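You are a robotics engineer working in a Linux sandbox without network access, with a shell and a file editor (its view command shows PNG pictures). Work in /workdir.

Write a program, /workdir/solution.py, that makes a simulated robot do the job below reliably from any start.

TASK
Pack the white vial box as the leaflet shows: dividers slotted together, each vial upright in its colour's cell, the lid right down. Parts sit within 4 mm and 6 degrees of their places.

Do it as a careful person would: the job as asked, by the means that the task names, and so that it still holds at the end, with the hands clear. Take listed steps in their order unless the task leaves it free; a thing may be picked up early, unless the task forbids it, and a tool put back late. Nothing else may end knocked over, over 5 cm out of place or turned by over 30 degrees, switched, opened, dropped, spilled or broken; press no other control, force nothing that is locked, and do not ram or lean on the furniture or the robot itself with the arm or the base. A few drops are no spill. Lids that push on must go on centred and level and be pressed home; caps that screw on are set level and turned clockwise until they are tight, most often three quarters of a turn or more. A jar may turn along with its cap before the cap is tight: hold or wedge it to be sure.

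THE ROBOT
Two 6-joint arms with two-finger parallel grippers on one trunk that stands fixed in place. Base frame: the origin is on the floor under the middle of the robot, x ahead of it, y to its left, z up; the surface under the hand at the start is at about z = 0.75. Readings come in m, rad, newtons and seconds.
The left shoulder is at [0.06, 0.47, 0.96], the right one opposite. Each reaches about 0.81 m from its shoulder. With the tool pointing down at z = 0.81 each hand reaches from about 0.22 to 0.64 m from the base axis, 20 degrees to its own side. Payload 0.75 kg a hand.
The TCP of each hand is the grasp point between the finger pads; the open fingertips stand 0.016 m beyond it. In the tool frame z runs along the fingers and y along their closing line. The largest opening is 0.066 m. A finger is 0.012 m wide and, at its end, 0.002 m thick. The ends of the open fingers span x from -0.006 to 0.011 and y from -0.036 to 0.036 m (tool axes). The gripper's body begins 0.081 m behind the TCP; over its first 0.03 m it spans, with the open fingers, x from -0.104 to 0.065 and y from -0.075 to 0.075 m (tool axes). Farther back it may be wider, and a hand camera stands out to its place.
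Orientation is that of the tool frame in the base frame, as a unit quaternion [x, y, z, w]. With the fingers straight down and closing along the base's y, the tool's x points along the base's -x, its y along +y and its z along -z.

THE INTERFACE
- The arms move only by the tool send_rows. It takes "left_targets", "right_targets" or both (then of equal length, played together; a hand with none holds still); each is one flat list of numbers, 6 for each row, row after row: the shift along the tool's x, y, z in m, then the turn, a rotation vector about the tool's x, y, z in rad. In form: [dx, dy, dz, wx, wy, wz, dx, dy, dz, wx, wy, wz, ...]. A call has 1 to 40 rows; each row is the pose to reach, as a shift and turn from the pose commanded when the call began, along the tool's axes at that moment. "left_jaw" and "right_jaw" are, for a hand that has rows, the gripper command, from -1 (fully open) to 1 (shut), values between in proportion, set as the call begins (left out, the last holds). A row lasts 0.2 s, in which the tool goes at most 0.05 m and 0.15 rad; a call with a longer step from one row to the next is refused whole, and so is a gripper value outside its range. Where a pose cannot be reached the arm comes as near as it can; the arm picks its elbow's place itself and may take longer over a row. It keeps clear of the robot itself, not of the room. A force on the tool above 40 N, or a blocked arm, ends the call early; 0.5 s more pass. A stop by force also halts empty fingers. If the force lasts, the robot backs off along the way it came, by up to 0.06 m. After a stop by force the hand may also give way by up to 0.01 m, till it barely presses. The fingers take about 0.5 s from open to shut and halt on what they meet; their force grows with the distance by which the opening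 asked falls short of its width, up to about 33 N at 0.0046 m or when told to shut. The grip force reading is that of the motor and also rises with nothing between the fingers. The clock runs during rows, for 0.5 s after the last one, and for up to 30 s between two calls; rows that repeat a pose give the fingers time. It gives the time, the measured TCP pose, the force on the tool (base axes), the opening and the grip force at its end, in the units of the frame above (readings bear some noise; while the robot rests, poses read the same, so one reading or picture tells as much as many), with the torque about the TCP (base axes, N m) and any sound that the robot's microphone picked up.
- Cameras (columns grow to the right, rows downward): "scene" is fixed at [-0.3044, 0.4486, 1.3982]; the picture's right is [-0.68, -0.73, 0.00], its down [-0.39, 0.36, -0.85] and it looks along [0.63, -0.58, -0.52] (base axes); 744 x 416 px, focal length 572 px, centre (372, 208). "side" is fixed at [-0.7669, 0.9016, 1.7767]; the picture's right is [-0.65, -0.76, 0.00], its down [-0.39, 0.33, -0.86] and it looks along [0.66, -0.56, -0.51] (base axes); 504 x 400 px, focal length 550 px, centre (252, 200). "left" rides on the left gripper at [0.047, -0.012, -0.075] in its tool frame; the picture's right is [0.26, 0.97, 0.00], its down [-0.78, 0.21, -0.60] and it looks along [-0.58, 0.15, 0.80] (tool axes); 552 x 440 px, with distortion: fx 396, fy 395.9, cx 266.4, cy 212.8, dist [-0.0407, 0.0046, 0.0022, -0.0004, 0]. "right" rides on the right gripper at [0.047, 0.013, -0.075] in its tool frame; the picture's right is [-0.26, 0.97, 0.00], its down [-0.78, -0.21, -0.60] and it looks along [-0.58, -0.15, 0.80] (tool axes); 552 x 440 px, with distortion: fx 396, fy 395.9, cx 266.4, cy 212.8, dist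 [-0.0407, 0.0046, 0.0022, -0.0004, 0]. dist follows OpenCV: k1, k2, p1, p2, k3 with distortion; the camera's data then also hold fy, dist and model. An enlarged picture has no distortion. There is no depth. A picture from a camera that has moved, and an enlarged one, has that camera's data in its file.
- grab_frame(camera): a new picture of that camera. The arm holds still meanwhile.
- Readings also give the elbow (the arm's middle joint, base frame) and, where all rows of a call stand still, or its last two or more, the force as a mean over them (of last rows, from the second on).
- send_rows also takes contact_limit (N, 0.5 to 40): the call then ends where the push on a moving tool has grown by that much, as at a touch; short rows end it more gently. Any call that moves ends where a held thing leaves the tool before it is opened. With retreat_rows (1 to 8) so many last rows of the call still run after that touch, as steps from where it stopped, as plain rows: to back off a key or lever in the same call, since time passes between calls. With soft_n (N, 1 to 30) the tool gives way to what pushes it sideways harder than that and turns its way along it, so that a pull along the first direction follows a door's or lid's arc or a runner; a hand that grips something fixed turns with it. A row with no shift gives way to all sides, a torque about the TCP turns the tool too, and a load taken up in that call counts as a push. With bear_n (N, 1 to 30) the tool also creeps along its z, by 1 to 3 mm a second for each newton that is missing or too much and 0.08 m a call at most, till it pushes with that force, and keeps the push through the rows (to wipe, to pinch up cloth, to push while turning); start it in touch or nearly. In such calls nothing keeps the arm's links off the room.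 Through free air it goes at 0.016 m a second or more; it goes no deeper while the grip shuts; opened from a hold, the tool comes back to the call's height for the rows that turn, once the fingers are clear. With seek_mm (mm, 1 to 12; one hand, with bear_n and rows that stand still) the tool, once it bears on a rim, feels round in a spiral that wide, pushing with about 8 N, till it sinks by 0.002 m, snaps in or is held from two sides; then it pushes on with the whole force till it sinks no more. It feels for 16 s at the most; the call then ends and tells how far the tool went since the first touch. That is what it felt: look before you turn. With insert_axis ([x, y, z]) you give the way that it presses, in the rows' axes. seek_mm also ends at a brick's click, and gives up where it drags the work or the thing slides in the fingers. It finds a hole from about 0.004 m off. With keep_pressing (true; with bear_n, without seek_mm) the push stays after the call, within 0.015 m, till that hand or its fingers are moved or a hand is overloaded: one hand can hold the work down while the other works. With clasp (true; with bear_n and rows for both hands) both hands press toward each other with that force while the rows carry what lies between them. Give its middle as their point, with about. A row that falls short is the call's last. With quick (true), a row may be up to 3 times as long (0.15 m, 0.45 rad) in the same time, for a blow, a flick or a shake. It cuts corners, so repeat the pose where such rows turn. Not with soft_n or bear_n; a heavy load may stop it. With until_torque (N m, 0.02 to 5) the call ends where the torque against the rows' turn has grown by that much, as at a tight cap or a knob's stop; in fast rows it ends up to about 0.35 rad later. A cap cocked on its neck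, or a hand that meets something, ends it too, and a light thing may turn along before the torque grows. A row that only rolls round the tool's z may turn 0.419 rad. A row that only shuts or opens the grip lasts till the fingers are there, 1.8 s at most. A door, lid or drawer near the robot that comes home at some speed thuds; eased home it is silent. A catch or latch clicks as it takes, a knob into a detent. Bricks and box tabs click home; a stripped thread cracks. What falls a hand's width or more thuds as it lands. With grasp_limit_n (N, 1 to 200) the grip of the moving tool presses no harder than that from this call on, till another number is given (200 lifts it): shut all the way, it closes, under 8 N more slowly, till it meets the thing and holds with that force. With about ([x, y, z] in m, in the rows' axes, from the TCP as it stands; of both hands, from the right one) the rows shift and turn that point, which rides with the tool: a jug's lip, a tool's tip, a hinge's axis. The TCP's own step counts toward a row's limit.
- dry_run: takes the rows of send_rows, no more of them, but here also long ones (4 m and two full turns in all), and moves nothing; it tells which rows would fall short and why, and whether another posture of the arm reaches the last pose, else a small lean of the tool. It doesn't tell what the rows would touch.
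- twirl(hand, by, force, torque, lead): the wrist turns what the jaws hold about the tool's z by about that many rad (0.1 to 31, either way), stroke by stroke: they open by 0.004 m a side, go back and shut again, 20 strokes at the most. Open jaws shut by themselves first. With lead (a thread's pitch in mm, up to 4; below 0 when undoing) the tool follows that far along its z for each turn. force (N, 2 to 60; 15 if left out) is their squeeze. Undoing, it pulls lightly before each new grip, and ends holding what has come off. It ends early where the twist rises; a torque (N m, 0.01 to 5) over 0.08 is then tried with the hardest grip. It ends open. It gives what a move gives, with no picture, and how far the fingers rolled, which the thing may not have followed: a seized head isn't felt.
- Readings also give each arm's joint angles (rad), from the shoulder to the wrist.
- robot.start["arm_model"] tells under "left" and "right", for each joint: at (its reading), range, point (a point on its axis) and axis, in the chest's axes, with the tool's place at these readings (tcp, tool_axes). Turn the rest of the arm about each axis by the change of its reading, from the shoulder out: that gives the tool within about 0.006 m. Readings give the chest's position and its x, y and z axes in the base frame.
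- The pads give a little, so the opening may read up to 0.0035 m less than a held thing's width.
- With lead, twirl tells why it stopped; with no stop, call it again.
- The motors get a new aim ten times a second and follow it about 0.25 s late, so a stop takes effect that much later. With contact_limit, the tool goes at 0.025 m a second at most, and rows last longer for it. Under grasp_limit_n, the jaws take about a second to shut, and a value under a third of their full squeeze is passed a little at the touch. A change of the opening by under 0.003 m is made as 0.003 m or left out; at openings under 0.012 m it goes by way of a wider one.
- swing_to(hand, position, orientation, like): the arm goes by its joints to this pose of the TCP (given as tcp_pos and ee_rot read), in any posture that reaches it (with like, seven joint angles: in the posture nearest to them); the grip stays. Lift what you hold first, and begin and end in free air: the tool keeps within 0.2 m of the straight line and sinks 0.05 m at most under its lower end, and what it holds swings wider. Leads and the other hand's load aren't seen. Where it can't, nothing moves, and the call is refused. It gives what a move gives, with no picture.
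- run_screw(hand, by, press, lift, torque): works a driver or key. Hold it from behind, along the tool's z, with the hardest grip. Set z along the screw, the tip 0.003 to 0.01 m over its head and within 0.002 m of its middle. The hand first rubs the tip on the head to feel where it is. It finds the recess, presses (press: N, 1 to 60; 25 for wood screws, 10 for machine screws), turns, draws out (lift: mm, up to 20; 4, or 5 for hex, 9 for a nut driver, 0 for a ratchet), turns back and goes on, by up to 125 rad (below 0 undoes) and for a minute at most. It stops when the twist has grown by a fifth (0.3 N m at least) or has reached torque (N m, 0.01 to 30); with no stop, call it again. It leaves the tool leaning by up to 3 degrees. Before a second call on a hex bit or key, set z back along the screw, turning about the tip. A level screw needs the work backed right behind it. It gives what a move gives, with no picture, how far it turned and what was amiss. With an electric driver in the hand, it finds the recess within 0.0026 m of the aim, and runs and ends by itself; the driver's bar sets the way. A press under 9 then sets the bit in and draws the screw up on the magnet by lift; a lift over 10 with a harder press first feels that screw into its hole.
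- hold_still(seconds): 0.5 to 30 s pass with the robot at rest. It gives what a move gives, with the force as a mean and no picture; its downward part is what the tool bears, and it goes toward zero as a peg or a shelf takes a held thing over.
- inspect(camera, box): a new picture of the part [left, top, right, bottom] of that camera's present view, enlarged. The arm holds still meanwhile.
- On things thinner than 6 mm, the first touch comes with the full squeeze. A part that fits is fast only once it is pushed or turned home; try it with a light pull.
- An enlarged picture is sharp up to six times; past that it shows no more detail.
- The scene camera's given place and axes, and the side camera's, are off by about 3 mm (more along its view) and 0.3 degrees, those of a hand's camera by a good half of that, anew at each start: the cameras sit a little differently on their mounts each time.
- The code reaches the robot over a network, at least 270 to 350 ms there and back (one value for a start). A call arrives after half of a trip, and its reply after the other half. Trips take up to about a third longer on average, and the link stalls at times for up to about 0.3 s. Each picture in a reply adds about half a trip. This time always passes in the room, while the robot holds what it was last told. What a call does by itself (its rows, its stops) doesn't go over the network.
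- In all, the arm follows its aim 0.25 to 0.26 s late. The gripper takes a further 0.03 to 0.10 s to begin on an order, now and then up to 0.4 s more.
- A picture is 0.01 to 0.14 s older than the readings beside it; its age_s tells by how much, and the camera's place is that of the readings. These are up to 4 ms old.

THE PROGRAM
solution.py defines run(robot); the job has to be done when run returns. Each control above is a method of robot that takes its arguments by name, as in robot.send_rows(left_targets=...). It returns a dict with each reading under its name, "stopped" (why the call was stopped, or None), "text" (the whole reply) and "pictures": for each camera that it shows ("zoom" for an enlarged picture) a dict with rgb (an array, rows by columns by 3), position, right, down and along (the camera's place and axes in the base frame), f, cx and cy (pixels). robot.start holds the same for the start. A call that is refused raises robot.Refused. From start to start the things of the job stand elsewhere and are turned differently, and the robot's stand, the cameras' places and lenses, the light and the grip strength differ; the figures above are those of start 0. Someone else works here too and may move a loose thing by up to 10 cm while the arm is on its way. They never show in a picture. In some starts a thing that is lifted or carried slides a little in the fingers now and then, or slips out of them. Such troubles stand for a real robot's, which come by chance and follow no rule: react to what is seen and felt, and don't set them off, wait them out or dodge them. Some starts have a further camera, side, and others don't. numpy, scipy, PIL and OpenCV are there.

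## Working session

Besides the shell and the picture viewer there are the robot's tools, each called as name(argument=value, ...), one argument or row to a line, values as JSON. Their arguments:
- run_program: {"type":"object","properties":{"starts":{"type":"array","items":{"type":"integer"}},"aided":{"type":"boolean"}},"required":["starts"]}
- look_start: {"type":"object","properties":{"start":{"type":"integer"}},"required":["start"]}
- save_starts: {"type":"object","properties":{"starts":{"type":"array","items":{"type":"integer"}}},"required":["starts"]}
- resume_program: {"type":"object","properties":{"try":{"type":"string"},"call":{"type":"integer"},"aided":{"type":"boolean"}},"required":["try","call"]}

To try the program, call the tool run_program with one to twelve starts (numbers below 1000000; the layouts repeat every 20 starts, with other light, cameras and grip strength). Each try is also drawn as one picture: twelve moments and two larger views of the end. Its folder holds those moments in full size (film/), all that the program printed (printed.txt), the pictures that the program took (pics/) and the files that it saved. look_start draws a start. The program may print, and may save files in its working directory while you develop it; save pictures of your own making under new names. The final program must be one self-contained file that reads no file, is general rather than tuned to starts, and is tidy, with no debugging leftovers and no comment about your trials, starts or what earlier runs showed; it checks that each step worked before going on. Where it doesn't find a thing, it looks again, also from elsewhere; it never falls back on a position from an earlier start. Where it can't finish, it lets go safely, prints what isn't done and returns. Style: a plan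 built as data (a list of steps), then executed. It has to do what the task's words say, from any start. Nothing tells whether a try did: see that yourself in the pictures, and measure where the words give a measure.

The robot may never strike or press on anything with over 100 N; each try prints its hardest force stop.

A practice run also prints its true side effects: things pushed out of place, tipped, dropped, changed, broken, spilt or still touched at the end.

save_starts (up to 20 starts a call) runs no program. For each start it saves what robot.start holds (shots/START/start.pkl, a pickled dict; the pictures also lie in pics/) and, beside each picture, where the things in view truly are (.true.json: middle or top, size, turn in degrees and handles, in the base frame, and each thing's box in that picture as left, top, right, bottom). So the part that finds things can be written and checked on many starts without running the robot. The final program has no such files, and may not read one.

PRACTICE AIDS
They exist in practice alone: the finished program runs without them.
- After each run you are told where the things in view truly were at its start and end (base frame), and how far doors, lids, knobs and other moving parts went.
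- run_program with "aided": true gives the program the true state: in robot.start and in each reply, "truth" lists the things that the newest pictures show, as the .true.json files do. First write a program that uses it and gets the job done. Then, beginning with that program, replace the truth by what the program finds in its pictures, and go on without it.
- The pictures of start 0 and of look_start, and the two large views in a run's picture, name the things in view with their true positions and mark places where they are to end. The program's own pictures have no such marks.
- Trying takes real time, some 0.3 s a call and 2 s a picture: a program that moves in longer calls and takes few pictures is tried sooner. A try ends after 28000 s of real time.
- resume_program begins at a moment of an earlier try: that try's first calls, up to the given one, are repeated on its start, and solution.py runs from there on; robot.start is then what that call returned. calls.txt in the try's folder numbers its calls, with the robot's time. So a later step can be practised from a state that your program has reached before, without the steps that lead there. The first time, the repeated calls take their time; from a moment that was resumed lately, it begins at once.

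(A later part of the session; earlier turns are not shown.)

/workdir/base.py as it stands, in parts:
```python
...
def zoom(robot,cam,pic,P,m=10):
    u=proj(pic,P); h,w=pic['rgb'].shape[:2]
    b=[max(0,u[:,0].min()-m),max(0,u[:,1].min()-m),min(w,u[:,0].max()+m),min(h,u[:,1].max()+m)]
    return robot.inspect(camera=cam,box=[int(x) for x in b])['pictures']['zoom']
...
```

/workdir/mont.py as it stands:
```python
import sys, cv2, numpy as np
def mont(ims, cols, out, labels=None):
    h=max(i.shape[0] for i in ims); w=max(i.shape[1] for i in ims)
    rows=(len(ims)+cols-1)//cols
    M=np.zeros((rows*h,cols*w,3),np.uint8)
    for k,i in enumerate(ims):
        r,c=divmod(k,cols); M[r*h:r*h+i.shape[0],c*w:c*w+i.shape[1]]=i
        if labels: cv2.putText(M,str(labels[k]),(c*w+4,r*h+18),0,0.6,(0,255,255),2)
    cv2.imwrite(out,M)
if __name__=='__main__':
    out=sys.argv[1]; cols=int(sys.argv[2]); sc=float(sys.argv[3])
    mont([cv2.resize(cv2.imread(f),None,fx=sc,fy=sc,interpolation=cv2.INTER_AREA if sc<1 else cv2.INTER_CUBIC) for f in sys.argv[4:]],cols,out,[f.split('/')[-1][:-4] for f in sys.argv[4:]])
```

run_program(
  starts=[0,19,11,8],
)

```text
start 0: the program ran to its end; ended at 1008 s after 592 calls; force stops 0; side effects: none; picture: runs/031_start0/film.png
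truly, at the start (base frame, m): white vial box middle [0.365, -0.104, 0.778], turned -65.0 degrees; long card divider middle [0.303, -0.325, 0.78], turned -87.0 degrees; short card divider middle [0.236, -0.282, 0.78], turned -87.0 degrees; short card divider middle [0.239, -0.348, 0.78], turned -87.0 degrees; short card divider middle [0.242, -0.414, 0.78], turned -87.0 degrees; white box lid middle [0.405, -0.317, 0.78], turned -83.0 degrees; red sealed vial middle [0.372, 0.165, 0.793], turned -90.0 degrees; red sealed vial middle [0.308, 0.115, 0.793], turned -90.0 degrees; yellow sealed vial middle [0.308, 0.215, 0.793], turned -90.0 degrees; yellow sealed vial middle [0.372, 0.065, 0.793], turned -90.0 degrees; green sealed vial middle [0.216, -0.127, 0.789], turned -88.0 degrees; green sealed vial middle [0.372, 0.215, 0.793], turned -90.0 degrees; blue sealed vial middle [0.372, 0.115, 0.793], turned -90.0 degrees; blue sealed vial middle [0.308, 0.165, 0.793], turned -90.0 degrees; vial stand middle [0.34, 0.14, 0.761], turned -90.0 degrees; headspace cap middle [0.555, -0.31, 0.821], turned -90.0 degrees
truly, at the end (base frame, m): white vial box middle [0.356, -0.118, 0.778], turned -60.0 degrees; long card divider middle [0.357, -0.117, 0.778], turned -60.0 degrees; short card divider middle [0.343, -0.094, 0.778], turned -151.0 degrees; short card divider middle [0.37, -0.14, 0.778], turned -149.0 degrees; short card divider middle [0.357, -0.118, 0.778], turned 30.0 degrees; white box lid middle [0.403, -0.317, 0.78], turned -83.0 degrees; red sealed vial middle [0.325, -0.09, 0.792], turned -163.0 degrees; red sealed vial middle [0.349, -0.075, 0.792], turned -107.0 degrees; yellow sealed vial middle [0.308, 0.215, 0.793], turned -90.0 degrees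; yellow sealed vial middle [0.372, 0.065, 0.793], turned -90.0 degrees; green sealed vial middle [0.216, -0.127, 0.789], turned -88.0 degrees; green sealed vial middle [0.372, 0.215, 0.793], turned -90.0 degrees; blue sealed vial middle [0.372, 0.115, 0.793], turned -90.0 degrees; blue sealed vial middle [0.308, 0.165, 0.793], turned -90.0 degrees; divider holder middle [0.312, -0.345, 0.759], turned -87.0 degrees; headspace cap middle [0.555, -0.31, 0.821], turned -90.0 degrees
short divider 3: the divider sticks 23 mm above its place
short divider 3: the divider sticks 23 mm above its place
red vial 2: the red vial is not where it was
red vial 2: the red vial is not where it was
red vial 2: the red vial is not where it was
red vial 2: the red vial is not where it was
red vial 2: the red vial is not where it was
red vial 2: the red vial is not where it was
red vial 2: the red vial is not where it was
red vial 2: the red vial is not where it was
Not done: red vial 2, yellow vial 1, yellow vial 2, green vial 1, green vial 2, blue vial 1, blue vial 2, lid, hands clear

start 19: the program ran to its end; ended at 1094 s after 639 calls; force stops 0; side effects: none; picture: runs/031_start19/film.png
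truly, at the start (base frame, m): white vial box middle [0.375, -0.097, 0.778], turned -80.0 degrees; long card divider middle [0.308, -0.313, 0.78], turned -95.0 degrees; short card divider middle [0.247, -0.261, 0.78], turned -95.0 degrees; short card divider middle [0.241, -0.327, 0.78], turned -95.0 degrees; short card divider middle [0.235, -0.392, 0.78], turned -95.0 degrees; white box lid middle [0.426, -0.298, 0.78], turned 97.0 degrees; red sealed vial middle [0.372, 0.165, 0.793], turned -90.0 degrees; red sealed vial middle [0.308, 0.115, 0.793], turned -90.0 degrees; yellow sealed vial middle [0.308, 0.215, 0.793], turned -90.0 degrees; yellow sealed vial middle [0.372, 0.065, 0.793], turned -90.0 degrees; green sealed vial middle [0.301, -0.094, 0.761], turned 98.0 degrees; green sealed vial middle [0.345, 0.252, 0.789], turned -84.0 degrees; blue sealed vial middle [0.372, 0.115, 0.793], turned -90.0 degrees; blue sealed vial middle [0.308, 0.165, 0.793], turned -90.0 degrees; vial stand middle [0.34, 0.14, 0.761], turned -90.0 degrees; headspace cap middle [0.555, -0.31, 0.821], turned -90.0 degrees
truly, at the end (base frame, m): white vial box middle [0.363, -0.108, 0.778], turned -89.0 degrees; long card divider middle [0.364, -0.108, 0.778], turned -89.0 degrees; short card divider middle [0.364, -0.135, 0.778], turned -178.0 degrees; short card divider middle [0.364, -0.108, 0.778], turned 2.0 degrees; short card divider middle [0.363, -0.081, 0.778], turned 7.0 degrees; white box lid middle [0.425, -0.297, 0.779], turned 97.0 degrees; red sealed vial middle [0.349, -0.069, 0.792], turned -121.0 degrees; red sealed vial middle [0.376, -0.066, 0.792], turned -167.0 degrees; yellow sealed vial middle [0.308, 0.215, 0.793], turned -90.0 degrees; yellow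 sealed vial middle [0.371, 0.065, 0.793], turned -90.0 degrees; green sealed vial middle [0.29, -0.095, 0.761], turned 97.0 degrees; green sealed vial middle [0.345, 0.252, 0.789], turned -84.0 degrees; blue sealed vial middle [0.371, 0.115, 0.793], turned -90.0 degrees; blue sealed vial middle [0.308, 0.165, 0.793], turned -90.0 degrees; divider holder middle [0.315, -0.334, 0.759], turned -95.0 degrees; vial stand middle [0.34, 0.14, 0.761], turned -90.0 degrees
short divider 3: the divider sticks 23 mm above its place
short divider 3: the divider sticks 23 mm above its place
short divider 3: the divider sticks 23 mm above its place
short divider 3: the divider sticks 23 mm above its place
red vial 2: the red vial is not where it was
red vial 2: the red vial is not where it was
red vial 2: the red vial is not where it was
red vial 2: the red vial is not where it was
red vial 2: the red vial is not where it was
red vial 2: the red vial is not where it was
red vial 2: the red vial is not where it was
red vial 2: the red vial is not where it was
Not done: red vial 2, yellow vial 1, yellow vial 2, green vial 1, green vial 2, blue vial 1, blue vial 2, lid, hands clear

start 11: the program ran to its end; ended at 642 s after 383 calls; force stops 0; side effects: keep red1 is still touched; picture: runs/031_start11/film.png
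truly, at the start (base frame, m): white vial box middle [0.471, -0.011, 0.778], turned -96.0 degrees; long card divider middle [0.414, -0.227, 0.78], turned -98.0 degrees; short card divider middle [0.357, -0.172, 0.78], turned -98.0 degrees; short card divider middle [0.347, -0.237, 0.78], turned -98.0 degrees; short card divider middle [0.338, -0.302, 0.78], turned -98.0 degrees; white box lid middle [0.547, -0.18, 0.779], turned 35.0 degrees; red sealed vial middle [0.472, 0.265, 0.793], turned -90.0 degrees; red sealed vial middle [0.408, 0.215, 0.793], turned -90.0 degrees; yellow sealed vial middle [0.408, 0.315, 0.793], turned -90.0 degrees; yellow sealed vial middle [0.472, 0.165, 0.793], turned -90.0 degrees; green sealed vial middle [0.436, 0.124, 0.789], turned -113.0 degrees; green sealed vial middle [0.475, 0.44, 0.789], turned 3.0 degrees; blue sealed vial middle [0.472, 0.215, 0.793], turned -90.0 degrees; blue sealed vial middle [0.408, 0.265, 0.793], turned -90.0 degrees; divider holder middle [0.421, -0.248, 0.759], turned -98.0 degrees; vial stand middle [0.44, 0.24, 0.761], turned -90.0 degrees
truly, at the end (base frame, m): white vial box middle [0.281, -0.052, 0.778], turned -95.0 degrees; long card divider middle [0.281, -0.052, 0.778], turned 85.0 degrees; short card divider middle [0.281, -0.052, 0.778], turned -5.0 degrees; short card divider middle [0.279, -0.079, 0.778], turned -4.0 degrees; short card divider middle [0.284, -0.025, 0.778], turned -6.0 degrees; white box lid middle [0.546, -0.18, 0.779], turned 35.0 degrees; red sealed vial middle [0.472, 0.265, 0.793], turned -90.0 degrees; red sealed vial middle [0.198, 0.024, 0.783], turned -129.0 degrees; yellow sealed vial middle [0.408, 0.315, 0.793], turned -90.0 degrees; yellow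 sealed vial middle [0.472, 0.165, 0.793], turned -90.0 degrees; green sealed vial middle [0.436, 0.124, 0.789], turned -113.0 degrees; green sealed vial middle [0.475, 0.44, 0.789], turned 3.0 degrees; blue sealed vial middle [0.472, 0.215, 0.793], turned -90.0 degrees; blue sealed vial middle [0.408, 0.265, 0.793], turned -90.0 degrees; vial stand middle [0.44, 0.24, 0.761], turned -90.0 degrees; divider holder middle [0.419, -0.248, 0.759], turned -98.0 degrees
red vial 1: the red vial is not where it was
red vial 1: the red vial is not where it was
red vial 1: the red vial does not show in the pictures
red vial 1: the red vial does not show in the pictures
red vial 1: the red vial is not where it was
red vial 1: the red vial does not show in the pictures
red vial 1: the red vial does not show in the pictures
red vial 1: the fingers came down on the red vial or on something beside it
Not done: red vial 1, red vial 2, yellow vial 1, yellow vial 2, green vial 1, green vial 2, blue vial 1, blue vial 2, lid, hands clear

start 8: the program ran to its end; ended at 1105 s after 642 calls; force stops 0; side effects: none; picture: runs/031_start8/film.png
truly, at the start (base frame, m): white vial box middle [0.423, -0.21, 0.778], turned -91.0 degrees; long card divider middle [0.354, -0.421, 0.78], turned -114.0 degrees; short card divider middle [0.313, -0.353, 0.78], turned -114.0 degrees; short card divider middle [0.286, -0.413, 0.78], turned -114.0 degrees; short card divider middle [0.26, -0.474, 0.78], turned -114.0 degrees; white box lid middle [0.445, -0.481, 0.78], turned 57.0 degrees; red sealed vial middle [0.422, 0.065, 0.793], turned -90.0 degrees; red sealed vial middle [0.358, 0.015, 0.793], turned -90.0 degrees; yellow sealed vial middle [0.358, 0.115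, 0.793], turned -90.0 degrees; yellow sealed vial middle [0.415, -0.096, 0.789], turned 68.0 degrees; green sealed vial middle [0.358, -0.035, 0.793], turned -90.0 degrees; green sealed vial middle [0.422, 0.115, 0.793], turned -90.0 degrees; blue sealed vial middle [0.422, 0.015, 0.793], turned -90.0 degrees; blue sealed vial middle [0.358, 0.065, 0.793], turned -90.0 degrees; vial stand middle [0.39, 0.04, 0.761], turned -90.0 degrees; divider holder middle [0.355, -0.444, 0.759], turned -114.0 degrees
truly, at the end (base frame, m): white vial box middle [0.417, -0.212, 0.778], turned -89.0 degrees; long card divider middle [0.417, -0.212, 0.778], turned -89.0 degrees; short card divider middle [0.417, -0.185, 0.778], turned -177.0 degrees; short card divider middle [0.418, -0.239, 0.778], turned -178.0 degrees; short card divider middle [0.417, -0.213, 0.778], turned -179.0 degrees; white box lid middle [0.445, -0.481, 0.78], turned 57.0 degrees; red sealed vial middle [0.402, -0.173, 0.792], turned 11.0 degrees; red sealed vial middle [0.43, -0.17, 0.792], turned -5.0 degrees; yellow sealed vial middle [0.358, 0.115, 0.793], turned -90.0 degrees; yellow sealed vial middle [0.415, -0.096, 0.789], turned 68.0 degrees; green sealed vial middle [0.358, -0.035, 0.793], turned -90.0 degrees; green sealed vial middle [0.422, 0.115, 0.793], turned -90.0 degrees; blue sealed vial middle [0.422, 0.015, 0.793], turned -90.0 degrees; blue sealed vial middle [0.358, 0.065, 0.793], turned -90.0 degrees; divider holder middle [0.354, -0.444, 0.759], turned -113.0 degrees; headspace cap middle [0.605, -0.41, 0.821], turned -90.0 degrees
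find the lid: it does not show in the pictures
find the lid: it does not show in the pictures
red vial 2: the box is not where it was
red vial 2: the red vial is not where it was
red vial 2: the red vial is not where it was
red vial 2: the red vial is not where it was
red vial 2: the red vial is not where it was
red vial 2: the red vial is not where it was
red vial 2: the red vial is not where it was
red vial 2: the red vial is not where it was
Not done: red vial 2, yellow vial 1, yellow vial 2, green vial 1, green vial 2, blue vial 1, blue vial 2, lid, hands clear
```

```bash
cd /workdir; for s in 0 ; do grep -n "====\|PRINT\|SEAT\|STOPPED\|SOUND\|CRASH\|SEARCH" runs/031_start$s/log.txt | head -60; done; awk '/==== red vial 2/{f=1} f' runs/031_start0/log.txt | head -90
```

```text
1:[  0     0] ==== find the box
2:[  0     0] SEARCH calibrate_right
4:[ 37    71] ==== find the vial stand
5:[ 37    71] SEARCH calibrate_left
7:[ 50    98] ==== find the dividers
8:[ 50    98] SEARCH find_holder
9:[ 50    98] ==== find the lid
10:[ 50    98] SEARCH find_lid
11:[ 50    98] ==== find the vials
12:[ 50    98] SEARCH find_vials
29:[ 50    98] ==== draw the box near
30:[ 50    98] ==== long divider
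60:[ 79   151] SEAT long [ 0.1 -0.1  0.2] lean 0.1 ev 0.72
61:[ 79   151] ==== short divider 1
91:[107   202] SEAT short [ 0.1 -0.   0. ] lean 0.1 ev 0.60
92:[107   202] ==== short divider 2
123:[135   251] SEAT short [ 0.5 -0.1 -0.3] lean 0.5 ev 0.54
124:[135   251] ==== short divider 3
148:[155   290] PRINT short divider 3: the divider sticks 23 mm above its place
162:[165   310] PRINT short divider 3: the divider sticks 23 mm above its place
184:[183   340] SEAT short [-0.7  0.  -0.5] lean 0.3 ev 0.60
185:[183   340] ==== red vial 1
245:[239   432] SEAT vial [-0.4  0.5  0.1] lean 0.1 ev 0.65
246:[239   432] ==== red vial 2
305:[295   523] PRINT red vial 2: the red vial is not where it was
307:[296   526] SEARCH find_vials
359:[336   589] PRINT red vial 2: the red vial is not where it was
361:[337   591] SEARCH find_vials
413:[377   655] PRINT red vial 2: the red vial is not where it was
415:[378   657] SEARCH find_vials
470:[421   726] PRINT red vial 2: the red vial is not where it was
472:[422   728] SEARCH find_vials
527:[465   798] PRINT red vial 2: the red vial is not where it was
528:[465   798] SEARCH find_vials
583:[508   868] PRINT red vial 2: the red vial is not where it was
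584:[508   868] SEARCH find_vials
636:[548   934] PRINT red vial 2: the red vial is not where it was
637:[548   934] SEARCH find_vials
692:[591  1005] PRINT red vial 2: the red vial is not where it was
693:[591  1005] ==== hands clear
695:[592  1008] PRINT Not done: red vial 2, yellow vial 1, yellow vial 2, green vial 1, green vial 2, blue vial 1, blue vial 2, lid, hands clear
[239   432] ==== red vial 2
[240   435]   move r [ 300. -340.  950.] lean 0 miss [-1.5  1.4 -3.2] [-0.2  0.4  0.1] gap 66.1
[241   438]   move l [372. 159. 866.] lean 0 miss [ 2.  -0.2 -0. ] [-0.2  0.1  0.2] gap 65.8
[243   439]   o21 l vial  [-0.3 -0.5  0.6 -0.2  0.1  0. ] ev 0.46 weak 0.43 n [41 41 14]
[244   442]   move l [377. 163. 865.] lean 0 miss [-0.2  0.4 -0.5] [ 0.  -0.3 -0.3] gap 35.7
[245   443]   glide z 92.5 miss [-0.5 -0.   0. ] rot [ 0.  -0.3 -0.3] F [0.8 0.1 1.8]
[246   445]   glide z 84.9 miss [ 0.8 -0.1  0.6] rot [ 0.  -0.3 -0.3] F [-0.3  0.6  1.8]
[247   446]   glide z 79.0 miss [ 0.3  0.9 -1.2] rot [ 0.  -0.3 -0.3] F [ 0.  -1.1  1.9]
[248   447]   glide z 73.0 miss [0.8 0.2 0.1] rot [ 0.  -0.3 -0.3] F [ 0.3 -0.1  2.8]
[249   449]   grip l 0 -> 19.2 33.0
[250   451]   move l [370. 160. 863.] lean 0 miss [0.4 0.3 0.4] [-0.2 -0.1 -0.1] gap 19.2
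[251   453]   move l [370. 160. 933.] lean 1 miss [ 0.2 -0.3  0.3] [ 0.  -0.  -0.2] gap 19.2
[252   455]   move l [253. -15. 934.] lean 0 miss [ 2.5 -0.3  0. ] [-0.   0.2 -0.4] gap 19.2
[254   457]   o22 l vial HELD [ 0.1  1.1  0.2  0.8 -0.   0. ] ev 0.58 weak 0.59 n [39 48 23]
[255   460]   move l [259. -13. 870.] lean 1 miss [ 0.9  0.8 -1.1] [ 0.   0.  -0.2] gap 19.2
[256   461]   glide z 29.4 miss [-1.1 -0.4 -0.4] rot [ 0.  0. -0.] F [ 0.2 -0.6  3. ]
[257   463]   glide z 20.7 miss [0.1 0.  1.3] rot [ 0.   0.  -0.2] F [ 1.1 -0.3  1.8]
[258   465]   glide z 13.4 miss [ 0.3  0.2 -1.4] rot [ 0.   0.  -0.1] F [ 0.7 -1.4  1.6]
[259   466]   glide z 3.9 miss [0.3 0.  0.1] rot [ 0.   0.  -0.1] F [ 0.7 -0.4  2.5]
[260   467]   glide z 0.9 miss [ 0.4 -0.7 -1.9] rot [ 0.   0.  -0.1] F [ 1.2 -1.1  7.5]
[261   470]   grip l 31.5 -> 31.1 0.0
[262   472]   move l [253. -14. 856.] lean 1 miss [1.2 0.1 1.5] [-0.2  0.1  0.2] gap 31.1
[263   473]   move l [252. -14. 866.] lean 1 miss [ 0.7 -0.8  1.2] [-0.1 -0.  -0.2] gap 31.1
[264   476]   move l [300. 340. 950.] lean 0 miss [ 0.1  0.1 -2.6] [ 0.4  0.  -0.1] gap 31.1
[265   479]   move r [256.  -8. 866.] lean 0 miss [0.8 1.7 0.2] [ 0.1 -0.2 -0.1] gap 66.1
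[267   481]   o23 r vial  [-0.2 -0.2  0.2 -0.1  0.3 -0. ] ev 0.64 weak 0.71 n [45 46 17]
[268   483]   move r [262.  -9. 861.] lean 0 miss [-1.2 -1.2 -1.3] [-0.1  0.1  0.2] gap 36.0
[269   485]   glide z 88.5 miss [-0.  -0.4 -0.3] rot [-0.1  0.1  0. ] F [1.5 1.  2.8]
[270   486]   glide z 80.6 miss [0.4 0.2 0.6] rot [-0.2  0.1  0.2] F [0.7 1.5 1.1]
[271   488]   glide z 74.7 miss [ 0.1 -0.3 -1.2] rot [-0.2  0.1  0.1] F [0.6 0.5 1.9]
[272   489]   glide z 67.8 miss [0.5 0.8 0.9] rot [-0.2 -0.   0.1] F [0.6 0.5 1.5]
[273   491]   grip r 0 -> 18.9 33.2
[274   492]   move r [256.  -9. 857.] lean 0 miss [0.3 0.5 2. ] [ 0.1 -0.3  0. ] gap 18.9
[275   494]   move r [256.  -9. 931.] lean 0 miss [0.8 0.6 1.4] [-0.1 -0.1 -0. ] gap 18.9
[276   496]   move r [352. -90. 932.] lean 0 miss [-2.2 -0.2 -0.2] [-0.2  0.1 -0.1] gap 18.9
[278   498]   o24 r vial HELD [ 0.1 -0.   0.1 -0.   0.1  0. ] ev 0.63 weak 0.65 n [37 47 19]
[278   498]   o24 r box  [-0.3 -0.2  0.4  0.1 -0.1  0.3] ev 0.65 weak 0.68 n [82 40  2]
[278   498]   o24 r long  [-0.  0.  0. -0. -0. -0.] ev 0.55 weak 0.00 n [26  0  7]
[278   498]   o24 r short  [ 0.  -0.  -0.  -0.1  0.   0.1] ev 0.30 weak 0.00 n [11  0  0]
[278   498]   o24 r short  [-0.  -0.   0.   0.1 -0.   0.1] ev 0.26 weak 0.00 n [8 0 0]
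[278   498]   o24 r short  [-0.  -0.   0.  -0.  -0.  -0.1] ev 0.47 weak 0.00 n [18  0  0]
[279   500]   move r [336. -86. 930.] lean 0 miss [ 0.1 -1.7 -1.1] [-0.1  0.  -0.1] gap 18.9
[280   502]   glide z 90.7 miss [-0.  -0.1 -0.2] rot [-0.  -0.1  0. ] F [1.2 0.7 2.1]
[281   503]   glide z 83.5 miss [-0.1  0.7  0. ] rot [-0.  -0.1 -0. ] F [0.4 1.1 1.5]
[282   505]   glide z 71.5 miss [-0.6  0.2 -0. ] rot [-0.  -0.1 -0. ] F [ 1.3 -0.2  2.8]
[283   506]   glide z 60.6 miss [-1.   0.2 -0.1] rot [-0.1  0.  -0.1] F [0.7 1.2 1.8]
[284   508]   glide z 47.2 miss [-0.2  1.1  0.3] rot [-0.1 -0.1 -0.1] F [0.6 0.6 1.2]
[285   510]   glide z 34.1 miss [-0.4  0.8 -0.6] rot [-0.1 -0.  -0.3] F [1.9 1.1 1.7]
[286   512]   glide z 18.2 miss [ 0.  -0.3  0.3] rot [-0.2 -0.  -0.3] F [0.9 0.6 2. ]
[287   513]   glide z 5.3 miss [-0.2 -0.8  0.2] rot [-0.1 -0.1 -0.2] F [1.4 1.7 1.1]
[288   515]   grip r 31.5 -> 31.8 0.1
[289   517]   move r [331. -81. 857.] lean 1 miss [ 0.7 -0.1  0.9] [ 0.1 -0.2  0. ] gap 31.8
[290   518]   move r [330. -81. 866.] lean 0 miss [ 0.7 -0.2  0.1] [0. 0. 0.] gap 31.8
[291   519]   move r [ 353. -130.  890.] lean 0 miss [-2.3 -0.3 -2. ] [-0.3  0.1  0.2] gap 65.8
[293   521]   o25 r box  [ 0.3  0.1  0.9  0.  -0.1 -0.2] ev 0.81 weak 0.83 n [253  53  10]
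[293   521]   o25 r long  [-0.1 -0.  -0.   0.  -0.1 -0.1] ev 0.64 weak 0.32 n [49  2 18]
[293   521]   o25 r short  [-0.  -0.1 -0.   0.1 -0.   0.4] ev 0.52 weak 0.19 n [29  1  0]
[293   521]   o25 r short  [ 0.  -0.   0.  -0.2  0.  -0.1] ev 0.61 weak 0.22 n [31  1  0]
[293   521]   o25 r short  [-0.  -0.  -0.  -0.1 -0.   0.1] ev 0.57 weak 0.21 n [29  1  0]
[295   523] PRINT red vial 2: the red vial is not where it was
[296   526]   grip l 39.1 -> 39.2 0.0
[296   526] SEARCH find_vials
[305   540]      box None [ 360.4 -116.8  750.9] -65 0.81
[305   540]      stand None [339.8 137.9 750. ] 89 0.59
[305   540]      holder None [ 308.4 -346.6  751.2] -88 0.75
[305   540]      lid None [ 402.  -317.5  755.5] 97 0.64
[305   540]      long None [ 360.4 -116.6  754.2] -65 0.64
[305   540]      short None [349.2 -92.4 754. ] 23 0.52
[305   540]      short None [ 371.6 -141.1  754.1] 25 0.61
[305   540]      short None [ 360.4 -116.9  754.1] 24 0.57
[305   540]      vial green [ 215.1 -125.6  750. ] 0 0.0
[305   540]      vial yellow [372.3  62.4 754. ] 0 0.0
[305   540]      vial blue [372.3 112.4 754. ] 0 0.0
[305   540]      vial red [355.8 -74.4 754. ] 70 0.65
[305   540]      vial blue [309.3 163.4 754. ] 0 0.0
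[305   540]      vial yellow [309.3 213.4 754. ] 0 0.0
[305   540]      vial green [373.3 213.4 754. ] 0 0.0
[305   540]      vial red [332.  -84.1 750. ] 0 0.0
[306   543]   move r [335. -82. 866.] lean 0 miss [1.1 1.6 0.9] [-0.  -0.2  0.2] gap 65.8
[308   545]   o26 r vial  [-1.6 -0.6  2.3 -0.5 -0.   0. ] ev 0.52 weak 0.53 n [39 36 14]
[309   548]   move r [339. -84. 863.] lean 1 miss [-1.5 -0.1 -1.2] [-0.   0.2 -0. ] gap 35.7
[310   549]   glide z 90.3 miss [ 0.6 -0.3 -0. ] rot [-0.   0.1 -0. ] F [1.2 0.6 2.8]
[311   551]   glide z 83.2 miss [-0.2  0.5  0.1] rot [-0.   0.1 -0.1] F [1.4 2.1 2.6]
[312   552]   glide z 75.3 miss [-0.3  0.3  0.3] rot [-0.   0.1 -0.1] F [2.  1.  1.3]
[313   553]   glide z 71.2 miss [-0.4 -0.1 -0.4] rot [-0.   0.1 -0.1] F [1.5 0.7 2.3]
[314   555]   grip r 0 -> 18.9 32.7
[315   557]   move r [334. -82. 862.] lean 1 miss [1.1 1.1 2. ] [-0.2 -0.3  0. ] gap 18.9
[316   558]   move r [333. -83. 933.] lean 1 miss [0.6 0.6 1.2] [-0.  -0.2  0.1] gap 18.9
[317   562]   move r [315. -79. 934.] lean 0 miss [-0.4 -0.5 -0.8] [ 0.2 -0.3  0.2] gap 18.9
[319   563]   o27 r vial HELD [-0.5  1.1  1.3  0.9  0.1  0. ] ev 0.64 weak 0.70 n [37 46 18]
```

```bash
cd /workdir && ls runs/031_start0/pics | head -70 | tr '\n' ' '; grep -n "inspect" runs/031_start0/calls.txt | sed -n 30,50p
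```

```text
000_left.json 000_left.png 000_right.json 000_right.png 000_scene.json 000_scene.png 000_side.json 000_side.png 003_zoom.json 003_zoom.png 007_zoom.json 007_zoom.png 011_zoom.json 011_zoom.png 014_zoom.json 014_zoom.png 018_zoom.json 018_zoom.png 022_zoom.json 022_zoom.png 025_zoom.json 025_zoom.png 029_zoom.json 029_zoom.png 034_zoom.json 034_zoom.png 038_zoom.json 038_zoom.png 042_zoom.json 042_zoom.png 046_zoom.json 046_zoom.png 051_zoom.json 051_zoom.png 055_zoom.json 055_zoom.png 059_zoom.json 059_zoom.png 063_zoom.json 063_zoom.png 068_zoom.json 068_zoom.png 082_zoom.json 082_zoom.png 099_zoom.json 099_zoom.png 102_zoom.json 102_zoom.png 115_zoom.json 115_zoom.png 132_zoom.json 132_zoom.png 135_zoom.json 135_zoom.png 148_zoom.json 148_zoom.png 163_zoom.json 163_zoom.png 167_zoom.json 167_zoom.png 179_zoom.json 179_zoom.png 190_zoom.json 190_zoom.png 201_zoom.json 201_zoom.png 216_zoom.json 216_zoom.png 221_zoom.json 221_zoom.png 183:183 340.6 s inspect
187:187 348.3 s inspect
198:198 365.8 s inspect
211:211 389.9 s inspect
222:222 406.8 s inspect
237:237 429.5 s inspect
239:239 432.1 s inspect
243:243 439.5 s inspect
254:254 457.1 s inspect
267:267 481.0 s inspect
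278:278 498.1 s inspect
293:293 521.2 s inspect
295:295 523.6 s inspect
299:299 530.5 s inspect
302:302 536.3 s inspect
305:305 540.4 s inspect
308:308 545.4 s inspect
319:319 563.5 s inspect
334:334 586.8 s inspect
336:336 589.2 s inspect
340:340 595.8 s inspect
```

```bash
cd /workdir && ls runs/031_start0/pics/*.png | wc -l; ls runs/031_start0/pics/*zoom.png | sed -n 38,48p; python3 - <<'E'
import glob
from mont import mont
f=sorted(glob.glob('runs/031_start0/pics/*zoom.png'),key=lambda f:int(f.split('/')[-1].split('_')[0]))
import os
os.system('python3 mont.py v/a.png 3 0.9 '+' '.join([f[34],f[35],f[41],f[42],f[43],f[44]]))
E
```

```text
95
runs/031_start0/pics/293_zoom.png
runs/031_start0/pics/307_zoom.png
runs/031_start0/pics/318_zoom.png
runs/031_start0/pics/334_zoom.png
runs/031_start0/pics/336_zoom.png
runs/031_start0/pics/340_zoom.png
runs/031_start0/pics/344_zoom.png
runs/031_start0/pics/347_zoom.png
runs/031_start0/pics/350_zoom.png
runs/031_start0/pics/362_zoom.png
runs/031_start0/pics/377_zoom.png
```

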